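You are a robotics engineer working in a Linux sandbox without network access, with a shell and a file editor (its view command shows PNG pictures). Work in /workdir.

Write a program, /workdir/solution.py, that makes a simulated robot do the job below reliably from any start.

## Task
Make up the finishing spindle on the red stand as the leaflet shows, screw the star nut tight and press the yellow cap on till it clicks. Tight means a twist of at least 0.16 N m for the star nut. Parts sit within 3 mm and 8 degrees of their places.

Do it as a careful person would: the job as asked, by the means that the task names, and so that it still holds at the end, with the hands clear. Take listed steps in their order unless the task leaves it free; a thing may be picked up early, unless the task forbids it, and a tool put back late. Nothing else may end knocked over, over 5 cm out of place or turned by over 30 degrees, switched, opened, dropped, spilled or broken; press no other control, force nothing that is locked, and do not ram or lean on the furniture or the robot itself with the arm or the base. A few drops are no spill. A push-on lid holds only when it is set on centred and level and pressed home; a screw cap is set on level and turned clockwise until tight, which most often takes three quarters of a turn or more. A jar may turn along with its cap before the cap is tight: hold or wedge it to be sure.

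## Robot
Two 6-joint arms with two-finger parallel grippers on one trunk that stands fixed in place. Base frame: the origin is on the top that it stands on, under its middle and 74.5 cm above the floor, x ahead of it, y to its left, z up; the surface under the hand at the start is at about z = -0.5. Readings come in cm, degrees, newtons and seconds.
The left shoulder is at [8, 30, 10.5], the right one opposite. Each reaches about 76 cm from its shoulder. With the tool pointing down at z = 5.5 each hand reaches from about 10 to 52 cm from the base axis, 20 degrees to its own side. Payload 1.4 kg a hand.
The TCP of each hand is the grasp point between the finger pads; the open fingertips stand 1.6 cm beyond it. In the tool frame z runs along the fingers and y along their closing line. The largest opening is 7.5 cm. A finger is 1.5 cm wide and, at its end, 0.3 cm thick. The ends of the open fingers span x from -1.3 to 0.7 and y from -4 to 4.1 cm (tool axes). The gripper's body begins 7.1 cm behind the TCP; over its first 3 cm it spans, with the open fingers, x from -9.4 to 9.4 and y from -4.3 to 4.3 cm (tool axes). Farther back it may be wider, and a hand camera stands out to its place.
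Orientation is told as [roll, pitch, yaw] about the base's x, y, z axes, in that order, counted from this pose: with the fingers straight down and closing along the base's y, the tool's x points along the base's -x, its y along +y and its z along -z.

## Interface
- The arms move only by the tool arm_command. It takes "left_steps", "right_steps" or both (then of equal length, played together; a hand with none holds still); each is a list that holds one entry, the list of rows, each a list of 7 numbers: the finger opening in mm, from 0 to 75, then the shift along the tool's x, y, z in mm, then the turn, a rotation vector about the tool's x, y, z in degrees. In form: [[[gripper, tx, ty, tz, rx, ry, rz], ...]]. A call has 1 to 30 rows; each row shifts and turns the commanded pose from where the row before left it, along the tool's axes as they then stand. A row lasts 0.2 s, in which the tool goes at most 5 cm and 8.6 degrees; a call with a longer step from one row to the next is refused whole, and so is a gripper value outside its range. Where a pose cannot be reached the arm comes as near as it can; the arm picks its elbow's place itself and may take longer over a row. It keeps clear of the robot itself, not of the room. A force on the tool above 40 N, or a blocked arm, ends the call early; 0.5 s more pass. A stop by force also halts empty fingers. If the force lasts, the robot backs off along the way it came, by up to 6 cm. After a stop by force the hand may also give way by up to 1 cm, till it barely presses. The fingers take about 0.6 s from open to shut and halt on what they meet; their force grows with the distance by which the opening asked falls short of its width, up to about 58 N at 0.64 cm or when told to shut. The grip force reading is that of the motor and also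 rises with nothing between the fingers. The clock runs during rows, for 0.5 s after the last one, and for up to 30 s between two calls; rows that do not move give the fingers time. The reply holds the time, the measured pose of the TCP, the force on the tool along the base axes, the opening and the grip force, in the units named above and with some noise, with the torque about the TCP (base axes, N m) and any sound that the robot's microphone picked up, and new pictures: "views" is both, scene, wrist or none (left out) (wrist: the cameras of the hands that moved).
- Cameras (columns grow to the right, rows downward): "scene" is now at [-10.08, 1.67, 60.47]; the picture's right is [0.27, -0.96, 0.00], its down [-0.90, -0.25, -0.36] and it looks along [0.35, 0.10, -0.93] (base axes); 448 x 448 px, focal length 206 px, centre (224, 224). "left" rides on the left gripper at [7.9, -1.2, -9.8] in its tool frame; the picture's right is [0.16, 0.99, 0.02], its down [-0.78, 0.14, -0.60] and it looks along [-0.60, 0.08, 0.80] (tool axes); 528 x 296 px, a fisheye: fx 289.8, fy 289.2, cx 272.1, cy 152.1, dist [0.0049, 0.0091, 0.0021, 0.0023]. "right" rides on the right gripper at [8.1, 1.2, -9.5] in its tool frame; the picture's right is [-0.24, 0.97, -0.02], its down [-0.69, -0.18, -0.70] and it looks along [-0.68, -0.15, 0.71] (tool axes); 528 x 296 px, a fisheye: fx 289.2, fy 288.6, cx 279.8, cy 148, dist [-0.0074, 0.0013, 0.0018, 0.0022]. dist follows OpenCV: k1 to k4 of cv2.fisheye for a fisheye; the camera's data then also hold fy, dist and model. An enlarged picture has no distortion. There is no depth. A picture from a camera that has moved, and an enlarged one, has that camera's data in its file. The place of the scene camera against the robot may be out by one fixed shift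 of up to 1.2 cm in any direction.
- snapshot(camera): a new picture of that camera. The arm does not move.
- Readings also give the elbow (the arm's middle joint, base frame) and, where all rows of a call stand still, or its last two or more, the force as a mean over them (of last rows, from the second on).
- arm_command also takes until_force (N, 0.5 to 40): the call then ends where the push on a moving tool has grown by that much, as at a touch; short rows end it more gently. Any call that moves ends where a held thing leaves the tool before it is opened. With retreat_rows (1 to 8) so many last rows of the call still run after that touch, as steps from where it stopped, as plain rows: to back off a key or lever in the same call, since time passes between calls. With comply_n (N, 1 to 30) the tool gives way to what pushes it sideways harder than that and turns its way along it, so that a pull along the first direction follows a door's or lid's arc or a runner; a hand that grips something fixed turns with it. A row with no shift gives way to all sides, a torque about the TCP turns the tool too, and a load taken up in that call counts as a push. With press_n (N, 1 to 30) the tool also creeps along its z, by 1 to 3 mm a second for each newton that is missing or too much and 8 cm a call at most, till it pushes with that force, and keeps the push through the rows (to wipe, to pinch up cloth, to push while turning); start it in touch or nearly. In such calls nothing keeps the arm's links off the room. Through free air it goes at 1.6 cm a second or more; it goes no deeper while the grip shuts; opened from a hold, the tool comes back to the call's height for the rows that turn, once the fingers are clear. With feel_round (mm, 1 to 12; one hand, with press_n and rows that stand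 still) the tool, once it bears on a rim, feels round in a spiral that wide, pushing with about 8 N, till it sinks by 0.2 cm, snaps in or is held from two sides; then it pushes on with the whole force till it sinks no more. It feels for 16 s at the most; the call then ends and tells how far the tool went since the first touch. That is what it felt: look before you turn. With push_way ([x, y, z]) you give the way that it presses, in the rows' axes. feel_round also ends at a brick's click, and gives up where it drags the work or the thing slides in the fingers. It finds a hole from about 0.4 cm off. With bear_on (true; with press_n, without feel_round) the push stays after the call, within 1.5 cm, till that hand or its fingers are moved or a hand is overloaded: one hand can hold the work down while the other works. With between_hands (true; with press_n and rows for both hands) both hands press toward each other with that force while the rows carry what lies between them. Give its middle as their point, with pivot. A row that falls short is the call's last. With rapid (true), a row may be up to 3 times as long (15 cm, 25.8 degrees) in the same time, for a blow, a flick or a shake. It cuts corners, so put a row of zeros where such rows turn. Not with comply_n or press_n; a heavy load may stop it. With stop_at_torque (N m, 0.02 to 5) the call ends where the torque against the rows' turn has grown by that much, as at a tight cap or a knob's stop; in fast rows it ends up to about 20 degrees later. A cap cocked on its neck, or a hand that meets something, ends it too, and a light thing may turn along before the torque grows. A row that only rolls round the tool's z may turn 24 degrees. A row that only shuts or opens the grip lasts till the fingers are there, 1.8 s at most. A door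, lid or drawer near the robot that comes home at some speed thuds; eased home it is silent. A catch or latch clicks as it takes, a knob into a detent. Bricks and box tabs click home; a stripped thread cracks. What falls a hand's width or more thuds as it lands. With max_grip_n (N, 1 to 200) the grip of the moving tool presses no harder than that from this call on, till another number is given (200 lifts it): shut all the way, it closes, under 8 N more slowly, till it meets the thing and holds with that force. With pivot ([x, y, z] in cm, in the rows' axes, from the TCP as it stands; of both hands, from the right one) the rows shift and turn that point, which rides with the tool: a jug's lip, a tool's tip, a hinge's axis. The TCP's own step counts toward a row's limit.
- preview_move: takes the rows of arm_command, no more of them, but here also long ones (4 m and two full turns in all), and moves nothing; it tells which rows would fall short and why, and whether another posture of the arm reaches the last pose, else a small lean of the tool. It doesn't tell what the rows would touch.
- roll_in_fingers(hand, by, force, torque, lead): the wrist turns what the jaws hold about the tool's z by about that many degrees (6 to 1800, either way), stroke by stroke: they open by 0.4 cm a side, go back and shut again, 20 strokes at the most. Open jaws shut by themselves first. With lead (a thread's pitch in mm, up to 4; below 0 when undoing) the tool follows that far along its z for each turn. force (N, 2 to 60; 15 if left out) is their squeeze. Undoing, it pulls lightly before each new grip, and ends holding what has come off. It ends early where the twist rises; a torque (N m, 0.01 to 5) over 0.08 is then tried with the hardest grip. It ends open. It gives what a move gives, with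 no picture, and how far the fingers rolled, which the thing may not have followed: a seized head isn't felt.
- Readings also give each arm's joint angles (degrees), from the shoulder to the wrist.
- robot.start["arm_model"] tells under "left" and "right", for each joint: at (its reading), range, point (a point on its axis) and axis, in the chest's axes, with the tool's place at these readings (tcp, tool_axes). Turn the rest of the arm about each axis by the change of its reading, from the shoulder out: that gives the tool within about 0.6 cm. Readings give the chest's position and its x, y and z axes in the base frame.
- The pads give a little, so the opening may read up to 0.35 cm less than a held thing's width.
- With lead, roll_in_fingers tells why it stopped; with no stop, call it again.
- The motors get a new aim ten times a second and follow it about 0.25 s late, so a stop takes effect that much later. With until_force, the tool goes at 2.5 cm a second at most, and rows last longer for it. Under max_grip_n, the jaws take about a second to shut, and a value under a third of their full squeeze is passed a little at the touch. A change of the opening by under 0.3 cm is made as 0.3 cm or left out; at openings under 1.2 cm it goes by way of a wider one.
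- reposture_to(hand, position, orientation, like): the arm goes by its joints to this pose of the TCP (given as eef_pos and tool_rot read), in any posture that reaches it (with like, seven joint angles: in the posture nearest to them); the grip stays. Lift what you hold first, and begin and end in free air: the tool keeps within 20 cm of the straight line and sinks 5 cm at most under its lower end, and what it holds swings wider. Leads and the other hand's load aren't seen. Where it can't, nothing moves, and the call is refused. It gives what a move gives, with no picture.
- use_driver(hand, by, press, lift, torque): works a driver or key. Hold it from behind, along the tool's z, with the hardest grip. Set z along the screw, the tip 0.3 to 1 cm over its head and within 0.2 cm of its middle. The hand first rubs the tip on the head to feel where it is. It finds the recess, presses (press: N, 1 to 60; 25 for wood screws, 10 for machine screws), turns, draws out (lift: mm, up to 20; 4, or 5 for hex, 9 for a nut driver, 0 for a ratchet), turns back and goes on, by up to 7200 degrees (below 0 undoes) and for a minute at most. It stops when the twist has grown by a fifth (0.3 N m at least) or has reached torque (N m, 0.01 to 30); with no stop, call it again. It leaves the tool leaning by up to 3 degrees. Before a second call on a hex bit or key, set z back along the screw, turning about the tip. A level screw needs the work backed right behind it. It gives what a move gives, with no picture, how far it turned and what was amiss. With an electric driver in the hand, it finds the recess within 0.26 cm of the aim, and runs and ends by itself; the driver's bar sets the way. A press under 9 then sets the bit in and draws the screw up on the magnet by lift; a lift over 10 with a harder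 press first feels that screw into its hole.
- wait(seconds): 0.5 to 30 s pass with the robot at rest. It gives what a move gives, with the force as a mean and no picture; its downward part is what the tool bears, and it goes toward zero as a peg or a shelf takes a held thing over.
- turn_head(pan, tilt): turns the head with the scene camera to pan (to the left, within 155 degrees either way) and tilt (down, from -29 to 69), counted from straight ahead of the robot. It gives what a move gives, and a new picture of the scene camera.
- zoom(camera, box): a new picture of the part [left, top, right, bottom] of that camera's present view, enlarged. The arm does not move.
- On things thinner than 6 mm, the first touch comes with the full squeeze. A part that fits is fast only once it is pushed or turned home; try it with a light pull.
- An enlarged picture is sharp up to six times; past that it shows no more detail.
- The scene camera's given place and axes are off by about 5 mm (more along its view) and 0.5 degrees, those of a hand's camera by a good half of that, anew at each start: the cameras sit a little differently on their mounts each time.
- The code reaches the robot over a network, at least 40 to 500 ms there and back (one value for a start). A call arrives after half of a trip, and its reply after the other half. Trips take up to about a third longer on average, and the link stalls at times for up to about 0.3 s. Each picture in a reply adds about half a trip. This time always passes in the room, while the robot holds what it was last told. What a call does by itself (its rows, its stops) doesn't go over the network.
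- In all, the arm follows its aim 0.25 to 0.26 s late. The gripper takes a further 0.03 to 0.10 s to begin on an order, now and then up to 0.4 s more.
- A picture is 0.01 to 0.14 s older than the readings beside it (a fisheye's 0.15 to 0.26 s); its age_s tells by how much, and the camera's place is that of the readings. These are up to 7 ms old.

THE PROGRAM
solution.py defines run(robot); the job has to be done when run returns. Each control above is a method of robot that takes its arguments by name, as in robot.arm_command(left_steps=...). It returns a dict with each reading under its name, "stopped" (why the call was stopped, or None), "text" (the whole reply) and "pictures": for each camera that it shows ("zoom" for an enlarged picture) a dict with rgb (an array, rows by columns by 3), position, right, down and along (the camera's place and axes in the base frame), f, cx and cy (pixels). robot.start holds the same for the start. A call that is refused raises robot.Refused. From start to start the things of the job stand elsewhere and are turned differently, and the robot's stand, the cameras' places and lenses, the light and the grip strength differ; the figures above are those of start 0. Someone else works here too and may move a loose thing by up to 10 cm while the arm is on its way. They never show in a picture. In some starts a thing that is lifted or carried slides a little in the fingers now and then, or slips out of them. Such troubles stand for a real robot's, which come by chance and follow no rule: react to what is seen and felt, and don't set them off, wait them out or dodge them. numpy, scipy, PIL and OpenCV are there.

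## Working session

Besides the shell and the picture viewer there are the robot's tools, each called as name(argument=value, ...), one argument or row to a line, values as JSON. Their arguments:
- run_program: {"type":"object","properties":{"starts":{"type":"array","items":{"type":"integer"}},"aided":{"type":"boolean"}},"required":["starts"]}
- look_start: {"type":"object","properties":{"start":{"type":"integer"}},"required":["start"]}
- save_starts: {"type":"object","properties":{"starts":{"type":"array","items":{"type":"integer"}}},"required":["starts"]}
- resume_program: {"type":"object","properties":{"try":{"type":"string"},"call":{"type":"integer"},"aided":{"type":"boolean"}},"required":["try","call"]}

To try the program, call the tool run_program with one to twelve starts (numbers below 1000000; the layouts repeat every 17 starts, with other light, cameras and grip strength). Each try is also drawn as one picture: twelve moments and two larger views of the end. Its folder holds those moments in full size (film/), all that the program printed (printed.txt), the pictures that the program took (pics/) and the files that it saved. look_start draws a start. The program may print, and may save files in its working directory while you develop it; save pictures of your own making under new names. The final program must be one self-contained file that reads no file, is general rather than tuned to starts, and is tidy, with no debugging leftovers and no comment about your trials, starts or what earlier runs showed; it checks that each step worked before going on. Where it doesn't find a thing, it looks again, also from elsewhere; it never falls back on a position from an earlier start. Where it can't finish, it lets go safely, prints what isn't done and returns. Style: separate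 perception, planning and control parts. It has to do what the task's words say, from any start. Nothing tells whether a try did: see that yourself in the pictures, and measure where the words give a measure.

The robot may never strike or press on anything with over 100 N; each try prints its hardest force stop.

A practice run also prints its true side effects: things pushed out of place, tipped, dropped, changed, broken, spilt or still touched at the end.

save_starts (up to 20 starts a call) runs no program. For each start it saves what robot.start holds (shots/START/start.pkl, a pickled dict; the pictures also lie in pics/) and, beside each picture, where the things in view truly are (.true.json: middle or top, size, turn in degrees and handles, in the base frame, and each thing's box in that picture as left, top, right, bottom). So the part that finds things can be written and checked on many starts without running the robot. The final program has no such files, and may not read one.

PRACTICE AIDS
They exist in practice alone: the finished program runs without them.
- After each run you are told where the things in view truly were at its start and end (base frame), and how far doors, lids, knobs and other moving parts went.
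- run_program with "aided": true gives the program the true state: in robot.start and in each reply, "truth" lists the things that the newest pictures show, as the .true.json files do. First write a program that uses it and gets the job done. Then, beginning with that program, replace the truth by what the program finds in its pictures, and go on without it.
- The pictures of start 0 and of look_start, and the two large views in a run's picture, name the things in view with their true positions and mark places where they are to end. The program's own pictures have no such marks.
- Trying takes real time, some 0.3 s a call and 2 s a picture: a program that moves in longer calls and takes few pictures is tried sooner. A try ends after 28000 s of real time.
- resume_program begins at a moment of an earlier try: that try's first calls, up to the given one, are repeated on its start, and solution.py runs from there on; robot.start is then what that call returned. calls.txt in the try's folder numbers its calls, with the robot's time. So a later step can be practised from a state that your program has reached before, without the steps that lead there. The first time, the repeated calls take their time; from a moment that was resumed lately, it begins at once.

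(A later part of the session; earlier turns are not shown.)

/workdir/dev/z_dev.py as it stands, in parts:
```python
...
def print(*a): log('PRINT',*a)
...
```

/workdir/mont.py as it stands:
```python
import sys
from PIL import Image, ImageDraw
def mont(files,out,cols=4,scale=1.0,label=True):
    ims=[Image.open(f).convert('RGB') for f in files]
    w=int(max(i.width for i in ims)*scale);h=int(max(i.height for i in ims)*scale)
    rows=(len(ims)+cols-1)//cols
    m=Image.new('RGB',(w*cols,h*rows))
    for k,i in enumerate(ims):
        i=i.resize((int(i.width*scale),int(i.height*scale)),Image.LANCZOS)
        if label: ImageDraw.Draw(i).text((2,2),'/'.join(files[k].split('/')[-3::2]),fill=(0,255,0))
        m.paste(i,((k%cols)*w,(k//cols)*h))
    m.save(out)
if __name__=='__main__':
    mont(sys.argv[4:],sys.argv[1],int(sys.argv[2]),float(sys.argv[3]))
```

```bash
cd /workdir && P=runs/064_start613/pics; python mont.py pics/m613.png 3 0.6 $P/895_zoom.png $P/901_zoom.png $P/907_zoom.png $P/913_zoom.png $P/831_zoom.png $P/834_zoom.png && python -c "
from PIL import Image; print(Image.open('pics/m613.png').size, Image.open('$P/895_zoom.png').size)"; cat dev/f_survey.py
```

```text
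(948, 632) (528, 528)


# ======================================================================================
# Perception: the bench from the head camera
# ======================================================================================

TABLE_HEIGHT = -0.5
WHITE = 259.0
ON_THE_TABLE = [1, 1, 0.05, 0.2, 0.2, 6, 0.005]


def colour_at(view, points):
    return np.median(Edges.sample(view.rgb, np.clip(view.project(points), 0, view.size - 1)), 0) + 4.0


def colour_gap(a, b):
    """How unlike two colours are; a difference in hue counts more than one in brightness."""
    ratio = np.log(np.add(a, 0.7) / np.add(b, 0.7))
    return np.hypot(ratio.mean(-1), 4 * ratio.std(-1))


def red_patches(view):
    """Places on the table, within the arms' reach, of red patches about as large as the stand's plate."""
    tone = cv2.blur(view.rgb.astype(np.float32), (3, 3)) + 5
    tone /= np.median(tone, (0, 1))
    labels, _ = ndimage.label(tone[..., 0] > 1.6 * tone[..., 1:].max(2))
    patches = []
    for label in np.flatnonzero(np.bincount(labels.ravel())[1:] > 60) + 1:
        points = view.on_level(np.argwhere(labels == label)[:, ::-1], TABLE_HEIGHT + 1)
        (x, y), sides, _ = cv2.minAreaRect(points[:, :2].astype(np.float32))
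        if np.hypot(x, y) < 65 and 5 < min(sides) and max(sides) < 24:
            patches.append((np.abs(np.array(sides) - 12.5).sum(), x, y))
    return [np.array([x, y, TABLE_HEIGHT]) for _, x, y in sorted(patches)]


def sight_stand(view, place):
    guesses = [Sighting(STAND, Pose(place, turn(2, yaw)), scale)
               for yaw in range(0, 90, 6) for scale in (0.92, 0.98, 1.04)]
    freedom, edges = [1, 1, 0.15, 0.3, 0.3, 5, 0.04], [Edges(view)]
    found = search(view, guesses, 3, freedom, level=True)
    return best_of([refine(found.nudged([0, 0, 0, 0, 0, yaw, 0]), edges, freedom) for yaw in (0, 90)])


def leaflet_guesses(view, stand):
    """Bright boards with a dark title that lean back behind the stand and face it, best first."""
    around, away, skew, width = (a.ravel() for a in np.meshgrid(
        np.arange(-135, 136, 3), np.arange(14, 36, 1.5), np.arange(-45, 46, 5), np.arange(36, 49, 3)))
    origins = stand + away[:, None] * heading(around)
    axes = turn(2, around + skew - 90) @ turn(0, LEAFLET_SLOPE)
    grey = np.log(view.rgb.min(2).astype(np.float32) + 10)
    paper = cv2.GaussianBlur(cv2.morphologyEx(grey, cv2.MORPH_CLOSE, np.ones((5, 5))), (0, 0), 1)
    ink = paper - cv2.GaussianBlur(grey, (0, 0), 1.5)

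    def read(image, shares):
        pixels = view.project(origins[:, None] + width[:, None, None] * (on_leaflet(shares) @ axes.swapaxes(1, 2)))
        return np.where(view.shows(pixels), Edges.sample(image, pixels), np.nan)

    steps = np.linspace(0.08, 0.92, 6)
    border = np.array([place for share in steps for place in [(share, 0), (share, 1), (0, share), (1, share)]])
    inward = 0.022 * ((border == 0) * 1.0 - (border == 1))
    signs = np.hstack([read(paper, border + inward) - read(paper, border - inward),
                       read(ink, np.array([(0.65 * share, 0.05) for share in steps])) - 0.15])
    scores = np.nansum(np.clip(signs, -0.1, 0.25), 1)
    guesses = []
    for _ in range(24):
        i = scores.argmax()
        guesses.append(Sighting(LEAFLET, Pose(origins[i], axes[i]), width[i]))
        scores[np.linalg.norm(origins - origins[i], axis=1) < 2] = -np.inf
    return guesses


def page_corners(leaflet):
    return leaflet.pose(on_leaflet(np.array([[0, 0], [1, 0], [1, 1], [0, 1]])) * leaflet.scale)


def sight_leaflet(view, guesses):
    freedom = [2, 2, 0.1, 0.7, 0.7, 5, 0.05]
    coarse, fine = [Edges(view.halved())], [Edges(view)]
    return best_of([refine(refine(guess, coarse, freedom, (8, 6, 4, 3, 2)), fine, freedom) for guess in guesses])


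def panel_colour(view, leaflet, step, boxes):
    """The colour, relative to the paper's, within boxes that are given as shares of a step's panel."""
    row, column = divmod(step - 1, 4)
    corner, size = [PANEL_COLUMNS[column], PANEL_ROWS[row]], [np.diff(PANEL_COLUMNS)[0], np.diff(PANEL_ROWS)[0]]

    def colour(areas):
        shares = np.array([(across, down) for left, top, right, bottom in areas
                           for across in np.linspace(left, right, 12) for down in np.linspace(top, bottom, 12)])
        return colour_at(view, leaflet.pose(on_leaflet(corner + shares * size) * leaflet.scale))

    return colour(boxes) / colour([(0.08, 0.45, 0.25, 0.7), (0.75, 0.45, 0.92, 0.7)])


def read_leaflet(view, leaflet):
    """The parts in the order shown. A spacer is told by its icon, a wheel by its face in the panel that follows."""

    def matched(printed, steps, boxes):
        seen = [panel_colour(view, leaflet, step, boxes) for step in steps]
        return min(itertools.permutations(printed), key=lambda kinds: sum(
            colour_gap(colour, printed[kind]) ** 2 for kind, colour in zip(kinds, seen)))

    wheels = matched({DRUM: (0.87, 0.88, 0.9), BRISTLE: (0.33, 0.33, 0.33), MOP: (0.9, 0.88, 0.82)},
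                     (4, 6, 8), [(0.24, 0.88, 0.31, 0.96), (0.69, 0.88, 0.76, 0.96)])
    spacers = matched({SHORT_SPACER: (0.6, 0.44, 0.23), LONG_SPACER: (0.17, 0.24, 0.46)},
                      (4, 6), [(0.87, 0.07, 0.95, 0.14)])
    return [FLANGE, wheels[0], spacers[0], wheels[1], spacers[1], wheels[2], FLANGE, NUT, CAP]


def likeness(view, kind, sighting, grey):
    """How well a sighting fits a kind of part: by its edges, and by the colour of its face against the mat's grey."""
    face = colour_at(view, sighting.pose(lifted(polygon(kind.face[0], 24), kind.face[1]) * sighting.scale))
    glares = (1, 1.4, 2) if face.max() > WHITE - 10 else (1,)
    gap = min(colour_gap(face / grey, np.minimum(glare * np.power(kind.colour, contrast), WHITE / grey))
              for glare in glares for contrast in (1, 1.5))
    return sighting.support - 0.6 * max(gap - 0.3, 0)


def grid(middle, count, step=10.0):
    steps = (np.arange(count) - (count - 1) / 2) * step
    return middle + np.array([(x, y, 0) for x in steps for y in steps])


def colour_spots(view, kind, table, grey):
    """The few places on the table where the picture comes nearest to a kind's colour."""
    gaps = colour_gap((cv2.blur(view.rgb.astype(float), (7, 7)) + 4) / grey, kind.colour)
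    lowest = gaps == ndimage.minimum_filter(gaps, 25)
    pixels = np.argwhere(lowest)[gaps[lowest].argsort()[:8], ::-1]
    return view.on_level(pixels, table + kind.face[1]) - kind.face[1] * UP


def spot_parts(view, kinds, cells, scale, grey):
    """Whatever looks like one of these kinds of part, around a grid of places on the table: (likeness, part)."""
    coarse, fine, spotted = Edges(view.halved()), Edges(view), []
    for kind in kinds + [kind for kind in TOPPLED if kind.upright in kinds]:
        edges = coarse if kind in WHEELS else fine
        places, reach = (colour_spots(view, kind, cells[0, 2], grey), 2.5) if kind.tumble == 90 else (cells, 6)
        rough = [best_of([edges.slid(guess, reach, level=True) for guess in kind.guesses(place, scale)])
                 for place in places]
        for found in sorted(rough, key=lambda found: -found.support)[:6]:
            found = refine(found, [fine], ON_THE_TABLE, (3, 2, 1.5))
            if view.shows(view.project(found.pose.p), kind.radius * view.pixels_per_cm(found.pose.p) / 2):
                spotted.append((likeness(view, kind, found, grey), Part(kind, found.pose, None, askew=kind in TOPPLED)))
    return spotted


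def sight_loose(view, kind, place, scale, grey):
    """A part near a place on the table, standing, propped on something or lying on its side: (likeness, part)."""
    standing = search(view, kind.guesses(place, scale), 2, ON_THE_TABLE, level=True)
    standing = sight_bore(view, standing) if kind in WHEELS else standing
    leans = range(-24, 25, 8)
    propped = search(view, variations(standing, view, (-1, -3), leans, leans), 2, [1, 1, 1, 8, 8, 6, 0.003])
    ways = [(standing, Part(kind, standing.pose.upright()))]
    rise = max(propped.pose.p[2] - place[2], kind.radius * np.sin(np.radians(propped.pose.lean)))
    if propped.support > standing.support + 0.06 and rise > 0.35:
        pose = Pose(view.on_level(view.project(propped.pose.p), place[2] + rise), propped.pose.R)
        ways.append((propped, Part(kind, pose, askew=True)))
    for toppled in TOPPLED:
        if toppled.upright is kind:
            lying = search(view, toppled.guesses(place, scale), 2, ON_THE_TABLE, level=True)
            ways.append((lying, Part(toppled, lying.pose, askew=True)))
    found, part = max(ways, key=lambda way: way[0].support)
    return likeness(view, part.kind, found, grey), part


def clutter(edges, place, radius, grey):
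    """Near zero where a round patch of the table shows the bare mat."""
    points = place + np.vstack([lifted(polygon(r, int(12 * r)), 0) for r in np.arange(0.5, radius, 0.3)])
    pixels = edges.view.project(points)
    busy = np.linalg.norm(edges.sample(edges.grain, pixels), axis=1) > 0.6
    return 10 * np.mean(busy | ~edges.view.shows(pixels)) + colour_gap(colour_at(edges.view, points) / grey, np.ones(3))


def sight_on_spindle(view, kind, world, grey):
    """The likeliest sighting of a part on the spindle: anywhere above the stack, or askew on the shaft's shoulder."""
    edges, leans = Edges(view), range(-30, 31, 10)
    heights = np.arange(-0.3, world.tip[2] - world.seat[2] + 0.5, 0.15)
    guesses = [guess for height in heights for guess in kind.guesses(world.seat + height * UP, world.scale)]
    if kind in (FLANGE, SHORT_SPACER, LONG_SPACER):
        hanging, = kind.guesses(world.stand.p + SHOULDER * world.scale * UP, world.scale)
        guesses += variations(hanging, view, nods=leans, leans=leans)

    def score(found):
        return likeness(view, kind, found, grey)

    rough = sorted((edges.slid(guess, 0.5) for guess in guesses), key=score)
    return max((refine(found, [edges], [0.3, 0.3, 0.3, 3, 3, 6, 0]) for found in rough[-5:]), key=score)


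def distinct(spotted):
    """Of spotted parts that would overlap, the likeliest. Wheels come first, since a hub looks like a flange."""
    kept = []
    for score, part in sorted(spotted, key=lambda entry: -entry[0] - (entry[1].kind in WHEELS and entry[0] > 0.4)):
        if not any(part.overlaps(other) for _, other in kept):
            kept.append((score, part))
    return kept
```

View /workdir/pics/m613.png

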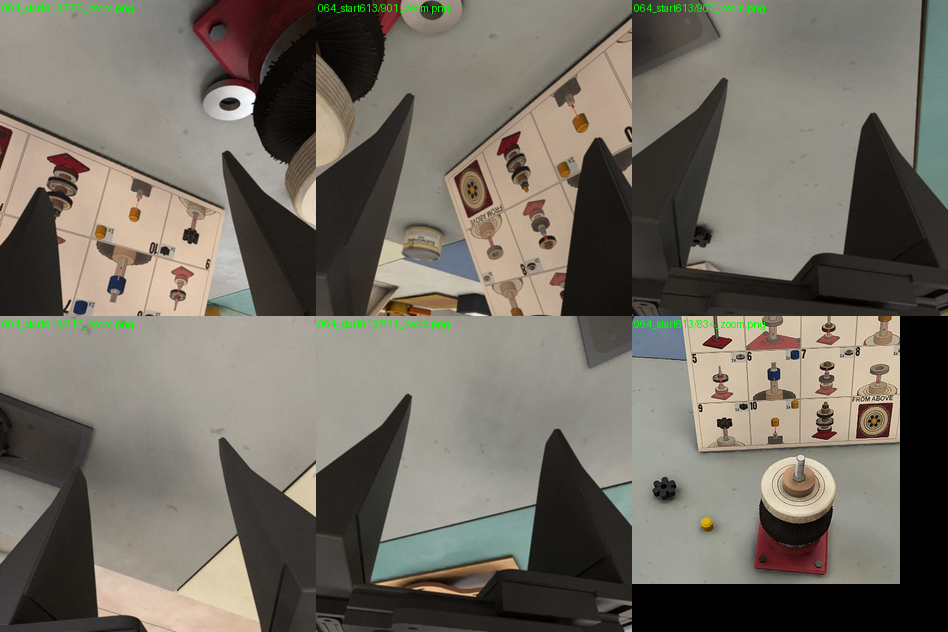

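```bash
cd /workdir && cat dev/build.sh dev/z_dev.py dev/x5.py dev/x10.py dev/d_job.py; cat runs/064_start613/pics/895_zoom.json 2>/dev/null | head -40; ls runs/064_start613/pics | grep -c json
```

```text
#!/bin/sh
# usage: build.sh [harness]  (dev build);  build.sh final
cd /workdir/dev
P="a_*.py b_*.py c_*.py e_*.py f_*.py g_*.py h_*.py i_*.py j_*.py"
if [ "$1" = final ]; then cat $P > ../solution.py; else cat $P z_dev.py $1 > ../solution.py; fi
python -m py_compile ../solution.py


# ---- dev hooks
import pickle, time, os, traceback
np.set_printoptions(precision=2,suppress=True,linewidth=200)
DEV={'n':0,'calls':0,'rec':[],'link':None}
def log(*a):
    with open('log.txt','a') as f: f.write(' '.join(str(round(x,2) if isinstance(x,float) else x) for x in a)+'\n')
START=int(os.getcwd().split('start')[-1]) if 'start' in os.getcwd() else -1
def hook(owner,name):
    def deco(fn):
        d=globals() if owner is None else None;orig=d[name] if d else getattr(owner,name)
        def w(*a,**k): return fn(orig,*a,**k)
        d.__setitem__(name,w) if d else setattr(owner,name,w)
    return deco
@hook(Link,'call')
def _(o,s,c,**k):
    DEV['link']=s;r=o(s,c,**k);DEV['calls']+=1
    x=[x for x in r['text'].split('\n') if not x.startswith(('left_','right_','clock','chest','head','left joints','right joints','hardest','stops so','every row'))]
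    if x and c not in('zoom','snapshot','turn_head'): log('    <',DEV['calls'],c,*x)
    return r
def show(a,tag):
    log('  %s %s #%d t%.0f'%(a.hand[0],tag,DEV['calls'],a.link.readings['clock']),a.pose.p,'miss',a.miss,'g',a.reading('grip_width'),'lag',a.order-a.motors(),''.join('-0+'[int(x)+1] for x in a.side),*(('F',a.reading('contact_force'),'M',a.reading('moment')) if DEV.get('F') else ()))
for _n in ('move','swing','settle','grip'):
    @hook(Arm,_n)
    def _(o,s,*a,_n=_n,**k):
        r=o(s,*a,**k);show(s,_n);return r
@hook(None,'search')
def _(o,view,guesses,*a,**k):
    s=o(view,guesses,*a,**k);DEV['n']+=1;g=guesses[len(guesses)//2];im=view.rgb.copy()
    for u,v in Edges(view).trace(s)[1]: cv2.circle(im,(int(u+.5),int(v+.5)),1,(0,255,0),-1)
    cv2.imwrite('s%03d.jpg'%DEV['n'],im[...,::-1])
    log('    sight',DEV['n'],'#%d'%DEV['calls'],'off',s.pose.p-g.pose.p,'lean',np.degrees(s.pose.axis[:2]),'yaw %.1f (%.1f) sup %.2f'%(s.pose.yaw,wrap(s.pose.yaw-g.pose.yaw),s.support))
    DEV['rec'].append(dict(n=DEV['n'],call=DEV['calls'],cam=(view.pose.p,view.pose.R),guess=(g.pose.p,g.pose.R),found=(s.pose.p,s.pose.R),scale=s.scale,sup=s.support,by=[f.name for f in traceback.extract_stack()][-6:]))
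    return s
@hook(Calibration,'learn')
def _(o,s,*a): o(s,*a);log('    cal',s.values[:4],'%.3f'%s.values[4],s.values[5:].reshape(2,-1)[HANDS.index(a[0])])
@hook(Fitter,'see_held')
def _(o,s):
    g=o(s);log('    held tilt %.1f twist %.1f'%(g.tilt,wrap(g.twist,60)),'tip',g.tool(FINGERTIP),'roll %.1f'%np.degrees(g.tool.R[2,1]));return g
@hook(Surveyor,'close_up')
def _(o,s,p,*a):
    r=o(s,p,*a);log('   close_up',p.kind.name,p.pose.p,'yaw %.0f like %.2f'%(p.pose.yaw%60,r),*(['PROPPED',p.pose.axis] if p.askew else []));p.askew and log('NOTE toppled' if p.kind.upright else 'NOTE propped');return r
@hook(Surveyor,'pose_on_spindle')
def _(o,s,k):
    r=o(s,k);log('   on_spindle',k.name,r and '%.1f'%(r.p[2]-s.world.seat[2])+('/%d'%r.lean)*(r.lean>4));return r
@hook(None,'sight_on_spindle')
def _(o,view,k,w,grey):
    s=o(view,k,w,grey);im=view.rgb.copy();DEV['n']+=1
    for u,v in Edges(view).trace(s)[1]: cv2.circle(im,(int(u+.5),int(v+.5)),1,(0,255,0),-1)
    cv2.imwrite('s%03d.jpg'%DEV['n'],im[...,::-1]);log('    sight',DEV['n'],'on spindle',s.pose.p-w.seat,'lean',np.degrees(s.pose.axis[:2]),'sup %.2f like %.2f'%(s.support,likeness(view,k,s,grey)));dump((view,k,w),'on%03d.pkl'%DEV['n']);return s
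@hook(Job,'best_pick')
def _(o,s,p,m):
    r=o(s,p,m);log('   best_pick',m,*([r[0],r[1].arm.hand,r[2].pose.p,'tilt',r[3].tilt,'az',r[4]] if r[1] else []));return r
@hook(Job,'fit')
def _(o,s,k):
    log('=====',k.name,'t%.0f'%DEV['link'].readings['clock']);checkpoint(s);return o(s,k)
@hook(Fitter,'twist')
def _(o,s,*a):
    DEV['F']=True;r=o(s,*a);log('   TWIST',r);return r
@hook(Arm,'press')
def _(o,s,p,n): o(s,p,n);show(s,'press %d'%n)
def print(*a): log('PRINT',*a)
def tr(name,near=None):
    r=DEV['link'].call('snapshot',camera='scene');ts=[t for t in r.get('truth',[]) if name in t['name']]
    if not ts:
        for h in HANDS: ts+=[t for t in DEV['link'].call('snapshot',camera=h).get('truth',[]) if name in t['name']]
    t=max(ts,key=lambda t:t['centre'][2]) if ts else None
    log('      T',*([t['centre'],t['yaw'],t['tilt'],t['foot_top_z']] if t else []));return t
def _table():
    t={id(v):k for k,v in globals().items() if isinstance(v,(type,Kind,Shape))};t[id(DEV['link'])]='@link';t.update({id(k):'TOPPLED[%d]'%i for i,k in enumerate(TOPPLED)});return t
def dump(obj,name):
    t=_table()
    class P(pickle.Pickler):
        def persistent_id(s,o): return t.get(id(o))
    P(open(name,'wb')).dump(obj)
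def undump(name,link):
    class U(pickle.Unpickler):
        def persistent_load(s,k): return link if k=='@link' else eval(k)
    return U(open(name,'rb')).load()
def checkpoint(obj): dump(obj,'ck%d.pkl'%DEV['calls']);log('CHECKPOINT',DEV['calls']);pickle.dump(DEV['rec'],open('sights.pkl','wb'))
@hook(Job,'work')
def _(o,j):
    w=j.world;log(w.stand.p,w.stand.yaw,w.scale,w.leaflet.pose.p,w.leaflet.support,''.join(k.name[:2] for k in j.order),[f.arm.hand for f in j.fitters])
    try: o(j)
    finally: checkpoint(j)
@hook(Fitter,'set_down')
def _(o,s,p): log('   set_down',s.arm.grasp.kind.name,p);o(s,p)
@hook(Fitter,'look_down_on')
def _(o,s,p): log('   hand scan',p);return o(s,p)
@hook(None,'run')
def _(o,robot):
    try: o(robot)
    except Exception: log(traceback.format_exc())
import glob
@hook(Fitter,'set_down')
def _(o,s,p): log('   set_down',s.arm.grasp.kind.name,p,'tilt',s.arm.grasp.tilt);n=s.arm.grasp.kind.name;o(s,p);tr(n)
@hook(Fitter,'look_down_on')
def _(o,s,p): log('   hand scan',p);return o(s,p)
def run(robot):
    link=Link(robot);DEV['link']=link
    try:
        j=undump('/workdir/runs/046_start419/ck354.pkl',link);w=j.world
        j.surveyor.head.pan=None;w.last_place=None
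        for f in j.fitters: f.arm.rest();f.arm.opening=f.arm.reading('grip_width')
        for k in j.order[len(w.stack):]: j.fit(k)
        print('is made up')
    except Exception: log(traceback.format_exc())
from d_util import *
import json,os,sys,time
globals().update(lib(*[os.path.basename(f) for p in 'abcefghij' for f in sorted(glob.glob('/workdir/dev/%s_*.py'%p))]))
np.set_printoptions(precision=2,suppress=True,linewidth=200)
def undump(name):
    class U(pickle.Unpickler):
        def persistent_load(s,k): return None if k=='@link' else eval(k)
    return U(open(name,'rb')).load()
def last(d): return undump(max(glob.glob(d+'/ck*.pkl'),key=lambda f:int(f.split('ck')[-1][:-4])))
def zooms(d):
    calls=[int(l.split()[0]) for l in open(d+'/calls.txt') if 'zoom' in l]
    for c,f in zip(calls,sorted(glob.glob(d+'/pics/*_zoom.png'),key=lambda f:int(f.split('/')[-1].split('_')[0]))):
        j=json.load(open(f[:-3]+'json'));j['rgb']=np.array(Image.open(f).convert('RGB'));yield c,View(j)
{"position": [25.13, -25.61, 26.62], "right": [-0.6676, 0.7383, 0.0966], "down": [0.4841, 0.3318, 0.8097], "along": [0.5657, 0.5873, -0.5788], "f": 534.4, "cx": 214.5, "cy": 333.3, "age_s": 0.183}441
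```

```bash
cd /workdir && sed -n 140,280p dev/j_job.py; cat dev/i_job.py
```

```text
        self.order = self.surveyor.take_stock()

    def best_pick(self, parts, to_mount):
        """The best way to take one of these parts: (cost, fitter, part, grasp, azimuth)."""
        options = [(cost + risk, leeway, fitter, part, grasp, azimuth) for part in parts for fitter in self.fitters
                   for cost, grasp, azimuth in fitter.planner(part).picks(part, to_mount)
                   for leeway, risk in LEEWAYS]
        for cost, leeway, fitter, *pick in sorted(options, key=itemgetter(0))[:80]:
            if fitter.can_take(*pick, leeway):
                return cost, fitter, *pick
        return np.inf, None, None, None, None

    def planners(self, stack):
        """For each arm, a planner for the bench with nothing on it but this stack."""
        return [Planner(replace(self.world, loose=[], stack=stack), fitter.arm.hand) for fitter in self.fitters]

    def below(self, kind):
        """The stack that the next part of this kind goes on."""
        return self.order[:self.order.index(kind, len(self.world.stack))]

    def put_aside(self, fitter):
        """Set the held part down on the bare mat, where it will be easy to take when its turn comes."""
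        world, grasp, kind = self.world, fitter.arm.grasp, fitter.arm.grasp.kind
        later = [Planner(replace(world, stack=self.below(kind)), taker.arm.hand) for taker in self.fitters]
        takers = [(planner, *planner.best_grasp(kind)) for planner in later]
        places = grid(np.array([36, fitter.arm.kin.base[1] / 2, world.table]), 14, 4)
        edges = Edges(self.surveyor.head.look(places, 6))
        options = [(100 + fitter.planner().setting_down(grasp, world.last_place)[0], world.last_place)]
        for place in places:
            cost = 10 * clutter(edges, place, kind.radius + 1.5, self.surveyor.grey)
            if cost < 12 and world.vacant(place, kind.radius + 2.5):
                cost += min(mounting + planner.setting_down(usual, place)[0] for planner, mounting, usual in takers)
                options.append((cost + fitter.planner().setting_down(grasp, place)[0], place))
        cost, place = min(options, key=itemgetter(0))
        if cost == np.inf:
            raise Trouble(f"there is no free place for the {kind.name}")
        fitter.set_down(place)

    def relay(self, parts, cost):
        """Move one of these parts if that saves much of the cost of mounting it; returns whether it did."""
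        kind = parts[0].kind.role
        saving = cost - min(planner.best_grasp(kind)[0] for planner in self.planners(self.below(kind))) - self.RELAY
        moving, fitter, *pick = self.best_pick(parts if saving > 0 else [], False)
        if moving < saving:
            fitter.pick(*pick)
            self.put_aside(fitter)
        return moving < saving

    def make_room(self, kind, stack):
        """Move a part that would be hard to take once this stack overhangs it."""
        for attempt in range(3):
            with self.recovering():
                for part in self.surveyor.locate(kind) if attempt else self.world.parts(kind):
                    self.surveyor.clear_view()
                    costs = [cost for later in self.planners(stack) for cost, *_ in later.picks(part)]
                    self.relay([part], min(costs, default=np.inf))
                return

    def fetch(self, kind):
        """Get a part into the hand that can mount it, by way of a better place on the table if need be."""
        for moves in range(4):
            parts = self.surveyor.locate(kind)
            cost, fitter, *pick = self.best_pick(parts, True)
            if moves and fitter or not self.relay(parts, cost):
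                break
        if not fitter:
            raise Trouble(f"the {kind.name} is out of reach")
        fitter.pick(*pick)
        return fitter

    @contextmanager
    def recovering(self):
        """Should a step fail, get the hands clear and empty, so that it can be tried again."""
        try:
            yield
        except Trouble as trouble:
            print(f"Setback: {trouble}.")
            self.world.mishaps += [(fitter.arm.hand, fitter.arm.joints) for fitter in self.fitters]
            for fitter in 2 * self.fitters:
                with suppress(Trouble):
                    fitter.come_clear()
                with suppress(Trouble):
                    if fitter.arm.holding:
                        self.put_aside(fitter)
            for fitter in self.fitters:
                if fitter.arm.holding:
                    fitter.put_down_here()

    def finish(self, kind, pose):
        """Bring home a part that is on the spindle."""
        options = [(*fitter.planner().regrip(kind, pose.p), fitter) for fitter in self.fitters]
        cost, grasp, azimuth, fitter = min(options, key=itemgetter(0))
        if cost == np.inf:
            raise Trouble(f"no hand gets at the {kind.name} on the spindle")
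        {NUT: fitter.tighten, CAP: fitter.press_home}.get(kind, fitter.reseat)(grasp, pose, azimuth)

    def fit(self, kind):
        """Put the next part on the spindle, and see that it sits on its seat and is fast."""
        pose, fast = None, kind not in (NUT, CAP)
        self.world.mishaps.clear()
        for _ in range(self.ATTEMPTS):
            with self.recovering():
                if pose:
                    self.finish(kind, pose)
                    fast = True
                else:
                    fitter = self.fetch(kind)
                    fitter.slide_down(*fitter.thread())
            pose = self.surveyor.pose_on_spindle(kind)
            if fast and pose and pose.p[2] - self.world.seat[2] < 1.2 and pose.lean < 8:
                self.world.stack.append(kind)
                return
        raise Trouble(f"the {kind.name} could not be put on")

    def work(self):
        try:
            self.surveyor.search(self.order)
            self.surveyor.clear_view()
            self.fitters = [fitter for fitter in self.fitters if fitter.study_spindle() or fitter.study_spindle()]
            if not self.fitters:
                raise Trouble("no hand gets at the spindle")
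            for step, kind in enumerate(self.order[2:], 2):
                self.make_room(kind, self.order[:step])
            for kind in self.order:
                self.fit(kind)
        except Trouble as trouble:
            left = ", ".join(kind.name for kind in self.order[len(self.world.stack):])
            raise Trouble(f"{trouble}; still to be fitted: {left}") from trouble


def run(robot):
    try:
        Job(robot).work()
    except Trouble as trouble:
        print(f"The spindle is not made up: {trouble}.")
    else:
        print("The spindle is made up: the star nut is tight and the cap has clicked.")


# ======================================================================================
# The job
# ======================================================================================


class Fitter:
    """What one arm can do on the bench."""

    PARKED = (10, -40, 105, 42, 0, 0)
    TIGHT = 0.3
    NUT_GRIP = 15

    def __init__(self, arm, other, world):
        self.arm, self.other, self.world = arm, other, world

    def planner(self, target=None):
        return Planner(self.world, self.arm.hand, self.other.joints, target)

    def way_to(self, pose):
        arm, berth = self.arm, 1.5 + min(self.arm.bumps, 3)
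        return self.planner().route(arm.joints, arm.kin.joints(pose.p, pose.R), arm.balls(), berth, arm.failed_swings)

    def can_visit(self, poses, leeway=0.0):
        """Whether the robot's own checks let the hand travel to the first of a few poses, and all round the others."""
        way = self.way_to(poses[0])
        if not way:
            return False
        legs = [np.linspace(a, b, 16 // len(way) + 1)[1:] for a, b in itertools.pairwise([self.arm.joints] + way)]
        shifts = lifted(polygon(leeway, 4, bearing(poses[-1].p - self.arm.kin.base)), 0)
        rounds = [pose.shifted(shift) for i, shift in enumerate(shifts) for pose in poses[1:][::(-1) ** i]]
        return self.arm.can_follow(np.vstack(legs + [self.arm.kin.along(poses[:1] + rounds)]))

    def can_take(self, part, grasp, azimuth, leeway):
        self.arm.opening = grasp.opening
        return self.can_visit([grasp.on(part.pose, azimuth).shifted(height * UP) for height in (5, 3, 0)], leeway)

    def plan_mounting(self):
        planner, grasp = self.planner(), self.arm.grasp
        options = sorted((mounting.cost + risk, leeway, mounting) for mounting in planner.mountings(grasp)
                         for leeway, risk in LEEWAYS if mounting.cost < np.inf)
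        for _, leeway, mounting in options[:30]:
            if self.can_visit(planner.shaft_poses(grasp, mounting), leeway):
                return mounting
        raise Trouble(f"the {grasp.kind.name} cannot be put on as it is held")

    def travel(self, pose):
        for _ in range(2):
            in_step = self.arm.rest()
            way = self.way_to(pose)
            if not way:
                raise Trouble(f"the {self.arm.hand} arm has no free way")
            self.arm.swing(way)
            if in_step:
                return

    def park(self, swing=0):
        """Draw the arm up and back, where it hides little of the bench; swing turns it outwards."""
        q = np.array(self.PARKED, float)
        q[0] = (q[0] + swing) * self.arm.kin.side
        for _ in range(4):
            if np.abs(self.arm.joints - q).max() < 8:
                return
            with suppress(Trouble):
                self.travel(self.arm.kin.pose(q))
        raise Trouble(f"the {self.arm.hand} arm cannot be drawn back")

    def go_and_face(self, poses, points):
        poses = self.planner().viewpoints(poses, self.arm.lens, points, self.arm.balls(), self.arm.grasp)
        if not poses:
            raise Trouble(f"the {self.arm.hand} hand has no place to look from")
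        self.travel(next((pose for pose in poses[:12] if self.can_visit([pose])), poses[0]))

    def spindle_points(self):
        return self.world.tip + np.vstack([lifted(polygon(1.5, 6), z) for z in (0.5, -2, -4.5)])

    def see_spindle(self, doubt):
        """Where the spindle's tip is for this hand as it now stands. In much doubt, its shoulder must show too."""
        arm, world = self.arm, self.world
        guess = Sighting(spindle_shape(world.stack), Pose(world.tip, world.stand.R), world.scale)
        spins = range(0, 60, 6 if NUT in world.stack else 30 if doubt > 1 else 60)
        view = arm.look(world.tip - 2.5 * UP, 7.5 + 2 * doubt)
        found = sight_close(view, guess, doubt, spins)
        whole = view.shows(view.project([found.point(0), found.point(-4.5)])).all()
        if found.support < 0.35 or doubt > 1 and not whole:
            raise Trouble("the hand's camera does not make out the spindle")
        return arm.learn(found, world.tip, Calibration.ON_SHAFT if len(world.stack) < 6 else Calibration.ON_STACK).pose

    def study_spindle(self):
        """Sight the spindle from several sides, which shows how far the joints are out; returns whether it did."""
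        world, seen, doubt = self.world, False, 3.0
        radial = bearing(world.tip - self.arm.kin.base)
        stances = [(0, 36, 5, 0), (25, 44, 1, 0), (0, 34, 1, 6), (0, 34, 1, -6), (-25, 44, 1, 0)]
        for swerve, tilt, back, aside in stances:
            try:
                self.go_and_face([Pose(world.tip + turn(2, azimuth) @ [-back - more, aside, 2.4 + doubt],
                                       hand_axes(azimuth, tilt + lean))
                                  for azimuth in (radial + swerve, radial + swerve / 2)
                                  for more in (0, 4) for lean in (0, -6, 8, -14, -22)], self.spindle_points())
                self.see_spindle(doubt)
                seen, doubt = True, 1.2
            except Trouble:
                doubt = 3.0
        self.park()
        return seen

    def look_down_on(self, place):
        poses = [Pose(place, hand_axes(azimuth, tilt)) @ Pose(np.array([distance / 2 - 3, 0, -distance]))
                 for distance, tilt in [(22, 15), (17, 5), (13, -5)] for azimuth in self.planner().azimuths(place, 20)]
        self.arm.opening = OPEN
        self.go_and_face(poses, place + lifted(polygon(6, 8), 0))
        return self.arm.look(place, 32)

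    def see_part(self, part, pose, doubt):
        """How a loose part, expected at about this pose, lies for this hand as it now stands."""
        arm, kind = self.arm, part.kind
        view = arm.look(pose.p + kind.height / 2 * UP, 2 * (kind.radius + doubt) + 0.5)
        spins = (-10, 0, 10) if kind in (NUT, *TOPPLED) and doubt > 1 else (0,)
        found = sight_close(view, Sighting(kind.shape, pose, self.world.scale), doubt, spins)
        if found.support < 0.4:
            self.world.forget(part)
            raise Trouble(f"the {kind.name} is not where it was seen")
        found = sight_bore(view, found) if kind in WHEELS else found
        return found.pose if part.askew else arm.learn(found, part.pose.p, Calibration.ON_TABLE).pose.upright()

    def check_hold(self):
        if not self.arm.holding:
            raise Trouble(f"the {self.arm.grasp.kind.name} is not in the fingers")

    def see_held(self):
        """Renew the grasp by where the part now sits in the fingers."""
        arm, kind = self.arm, self.arm.grasp.kind
        self.check_hold()
        guess = arm.grasp.part(arm.pose)
        view = arm.look(guess.point(kind.height / 2), 2 * kind.radius + 2.5)
        found = sight_held(view, replace(guess, scale=self.world.scale), arm.pose.R[:, 1])
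        if found.support < 0.25:
            raise Trouble(f"the {kind.name} does not sit in the fingers as it should")
        arm.grasp = Grasp.seen(kind, found, arm.pose)
        return arm.grasp

    def pick(self, part, grasp, azimuth):
        arm, kind = self.arm, part.kind
        arm.grip(grasp.opening)
        self.go_and_face([grasp.at(part.pose.p + height * UP - back * heading(azimuth), azimuth, pivot)
                          for pivot in (0, -8, -16, 10, 20)
                          for height, back in [(6.5, 0), (6.5, 2.5), (6.5, 5), (5, 0)]],
                         part.pose.p + lifted(polygon(kind.grip_radius + 2, 8), kind.height - 0.8))
        pose = part.pose
        for doubt, height in ((3.0, 2.0), (0.8, 0.8)):
            pose = self.see_part(part, pose, doubt)
            if kind.period:
                azimuth += wrap(pose.yaw - azimuth, kind.period)
                part.pose, part.turn_known = Pose(part.pose.p, pose.R), True
                if self.planner(part).table_costs(grasp, part.pose, [azimuth])[0] == np.inf:
                    raise Trouble(f"the {kind.name} cannot be taken from this side")
            arm.move(grasp.on(pose, azimuth).shifted(height * UP))
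        arm.settle(0.15)
        arm.move(grasp.on(pose, azimuth), 0.5, free=False)
        self.take(grasp, kind.force)
        self.world.forget(part)
        arm.move(grasp.on(pose, azimuth).shifted(3 * UP), 1.0)
        self.check_hold()
        arm.grasp = grasp.righted() if kind in TOPPLED else self.see_held()

    def take(self, grasp, force):
        if abs(self.arm.grip(0, force) - grasp.width) > 0.65:
            self.arm.grip(grasp.opening)
            raise Trouble(f"the fingers did not close on the {grasp.kind.name}")
        self.arm.grasp = grasp

    def let_go(self):
        grasp = self.arm.grasp
        if not any(self.arm.grip(grasp.opening) > grasp.width + 0.5 for _ in range(3)):
            raise Trouble(f"the {self.arm.hand} fingers do not open")
        self.arm.grasp = None

    def set_down(self, place):
        arm, grasp = self.arm, self.arm.grasp
        _, azimuth = self.planner().setting_down(grasp, place)
        self.travel(grasp.at(place + 5 * UP, azimuth))
        arm.move(grasp.at(place, azimuth), 0.7, free=False)
        self.let_go()
        self.world.loose.append(Part(grasp.kind, Pose(place, turn(2, azimuth + grasp.twist))))
        arm.move(grasp.at(place + 5 * UP, azimuth))

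    def come_clear(self):
        """After a mishap, rise off the table or the spindle. Fingers that have lost their part open first."""
        arm, world = self.arm, self.world
        if arm.grasp and not arm.holding:
            self.let_go()
        at_spindle = np.linalg.norm((arm.pose.p - world.tip)[:2]) < 3
        rise = (world.tip[2] + 3 if at_spindle else world.table + 6) + 3 * arm.holding - arm.pose.p[2]
        if rise > 1:
            arm.rest()
            arm.move(arm.aim.shifted(rise * UP))

    def put_down_here(self):
        """Lower the held part until it meets something, and let go."""
        arm = self.arm
        with suppress(Trouble):
            arm.rest()
            arm.move(arm.aim.shifted((self.world.table - arm.grasp.part(arm.pose).pose.p[2]) * UP), 0.5, until_force=8)
        with suppress(Trouble):
            self.let_go()
            arm.move(arm.aim.shifted(5 * UP))

    def come_from_aside(self, azimuth):
        """A wheel hides the tip, so sight that from beside it, then cross over with room to spare; returns the tip."""
        arm, grasp = self.arm, self.arm.grasp
        self.go_and_face([grasp.at(self.world.tip + 2.5 * UP + turn(2, azimuth) @ [-back, aside, 0], azimuth, pivot)
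                          for back in (1, 4) for pivot in (0, -7) for aside in (7, -7, 8.5, -8.5, 10, -10, 12, -12)],
                         self.spindle_points())
        tip = (self.see_spindle(1.0).p + self.world.tip) / 2
        for pose in (arm.aim, grasp.at(tip + 2.5 * UP, azimuth)):
            arm.move(pose.shifted(self.planner().headroom(pose, arm.balls()) * UP))
        return tip

    def hover(self):
        """Bring the held part upright over the spindle's tip; returns the tip and how to go on."""
        arm, world, mounting = self.arm, self.world, self.plan_mounting()
        grasp, azimuth = arm.grasp, mounting.azimuth
        if grasp.kind in WHEELS:
            tip = self.come_from_aside(azimuth)
        else:
            self.go_and_face([grasp.at(world.tip + height * UP, azimuth) for height in (HOVER + 0.7, HOVER)],
                             self.spindle_points())
            arm.move(grasp.at(self.see_spindle(1.0).p + HOVER * UP, azimuth))
            tip = self.see_spindle(0.5).p
        grasp = self.see_held()
        if grasp.kind in WHEELS:
            azimuth += wrap(world.stand.yaw - grasp.twist - azimuth, 60)
        arm.move(grasp.at(tip + UP, azimuth), 0.5)
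        arm.settle(0.08 if grasp.kind in (NUT, CAP) else 0.15)
        return tip, mounting._replace(azimuth=azimuth)

    def lower(self, tip, azimuth, depth, pivot=0.0):
        """Lower the held part until its underside is at depth from the tip; returns by how much it fell short."""
        target = self.arm.grasp.at(tip + depth * UP, azimuth, pivot)
        with suppress(Trouble):
            self.arm.move(target, 0.7, free=False)
        self.check_hold()
        return self.arm.pose.p[2] - target.p[2]

    def thread(self):
        """Slip the held part over the spindle's tip; returns the tip and how to go on.

        A part that lands on the tip's rim is lifted and set down again, a little elsewhere each time.
        """
        arm, kind = self.arm, self.arm.grasp.kind
        depth, entered = (-1.5, -0.65) if kind is CAP else (-1.8, -0.8)
        touches, spacing = (5, 0.2) if kind in WHEELS else (10 if kind in (NUT, CAP) else 2, 0.03)
        for spread in spacing * np.array([1, 1.7, 2.7]):
            tip, mounting = self.hover()
            grasp, azimuth, drift = arm.grasp, mounting.azimuth, np.zeros(3)
            for touch in range(touches):
                spot = tip + spread * touch ** 0.5 * heading(137.5 * touch) - drift
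                if depth + self.lower(spot, azimuth, depth) < entered:
                    if abs(self.see_held().tilt - grasp.tilt) < 12:
                        arm.grasp = grasp
                        return tip, mounting
                    break
                drift += (arm.miss * [1, 1, 0] - drift) / (touch + 1.5)
                arm.move(grasp.at(spot + 0.6 * UP, azimuth), 0.7)
            arm.move(grasp.at(tip + 3 * UP, azimuth))
            self.see_held()
        raise Trouble(f"the {kind.name} does not go over the spindle's tip")

    def slide_down(self, tip, mounting):
        """Take a threaded part down the shaft to its seat, let go and come off the spindle."""
        arm, world, (_, azimuth, pivot, gap) = self.arm, self.world, mounting
        grasp, end = arm.grasp, world.seat[2] + gap - world.tip[2]
        entered = max(THREADED, end)
        try:
            for swerve in (0, 3, -3, 6, -6, 10, -10, 16, -16, 30, -30):
                if self.lower(tip, azimuth + swerve, entered) < 1.5:
                    azimuth += swerve
                    break
            for depth in np.linspace(entered, end, int((entered - end) / 4) + 2) if end < entered else ():
                if self.lower(tip, azimuth, depth, pivot) > 4.5:
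                    break
        finally:
            self.let_go()
            for depth, lean in [(entered, pivot), (HOVER, pivot / 2)]:
                arm.move(grasp.at(tip + depth * UP, azimuth, lean))

    @contextmanager
    def around(self, grasp, pose, azimuth):
        """Sight a part that is on the spindle and yield its pose; afterwards let go and come off the spindle."""
        arm, world, kind = self.arm, self.world, grasp.kind
        arm.grip(grasp.opening)
        over = grasp.at(world.tip + HOVER * UP, azimuth)
        self.travel(over)
        try:
            if pose.p[2] < world.tip[2] + THREADED:
                arm.settle(0.3)
                arm.move(grasp.at(pose.p + 4 * UP, azimuth))
            view = arm.look(pose.p + kind.height / 2 * UP, 2 * kind.radius + 3)
            spins = range(0, 60, 6) if kind is NUT else (0,)
            found = sight_close(view, Sighting(kind.shape, pose, world.scale), 1.2, spins)
            if found.support < 0.35:
                raise Trouble(f"the hand's camera does not make out the {kind.name} on the spindle")
            yield found.pose
        finally:
            arm.rest()
            arm.grasp = None
            arm.grip(grasp.opening)
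            arm.move(arm.aim.shifted(UP))
            arm.move(over)

    def twist(self, grasp, place, start):
        """Grip the nut and turn it a little, slowly; returns the largest twist (N m) that it took."""
        arm = self.arm
        arm.move(grasp.at(place + 0.5 * UP, start + 5))
        arm.move(grasp.at(place, start + 5))
        arm.settle(0.2)
        arm.move(grasp.at(place, start))
        idle, moments = arm.reading("moment")[2], []
        self.take(grasp, self.NUT_GRIP)
        for angle in range(2, 11, 2):
            arm.move(grasp.at(place, start - angle), free=False)
            moments.append(arm.reading("moment")[2])
        return max(moments) - idle

    def tighten(self, grasp, pose, azimuth):
        """Run the nut down in strokes of a sixth of a turn until it stops, then measure the twist that it takes."""
        arm, place, end = self.arm, pose.p, azimuth - 30
        for _ in range(5):
            with self.around(grasp, Pose(place), azimuth) as nut:
                place = np.append(nut.p[:2], self.world.seat[2] + 0.45)
                if self.twist(grasp, place, azimuth + 3 + wrap(nut.yaw - azimuth - 3, 60)) > self.TIGHT:
                    return
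                with suppress(Trouble):
                    for _ in range(50):
                        arm.move(grasp.at(place, end), 2.6, free=False, stop_at_torque=self.TIGHT)
                        self.let_go()
                        arm.move(grasp.at(place, end + 60), 2.6)
                        self.take(grasp, self.NUT_GRIP)
        raise Trouble("the star nut does not come tight")

    def press_home(self, grasp, pose, azimuth):
        """Press the cap down, harder and harder, until it clicks."""
        arm = self.arm
        with self.around(grasp, pose.upright(), azimuth) as cap:
            arm.move(grasp.at(cap.p + 0.3 * UP, azimuth), 0.7)
            arm.settle(0.12)
            self.take(grasp, 40)
            arm.move(grasp.at(cap.p - 0.5 * UP, azimuth), 0.7, free=False)
            for force in range(4, 35, 3):
                arm.press(cap.p, force)
                if arm.link.heard_click():
                    return
        raise Trouble("the cap did not click")

    def reseat(self, grasp, pose, azimuth):
        """Take hold of a part that hangs on the spindle, set it level and work it down."""
        arm = self.arm
        with self.around(grasp, pose, azimuth) as part:
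            arm.move(grasp.on(part, azimuth), 0.7)
            arm.settle(0.15)
            self.take(grasp, grasp.kind.force)
            arm.move(grasp.at(part.p + 0.7 * UP, azimuth), 0.7, free=False)
            self.slide_down(np.append(part.p[:2], self.world.tip[2]), min(self.planner().lowerings(grasp, azimuth)))
```

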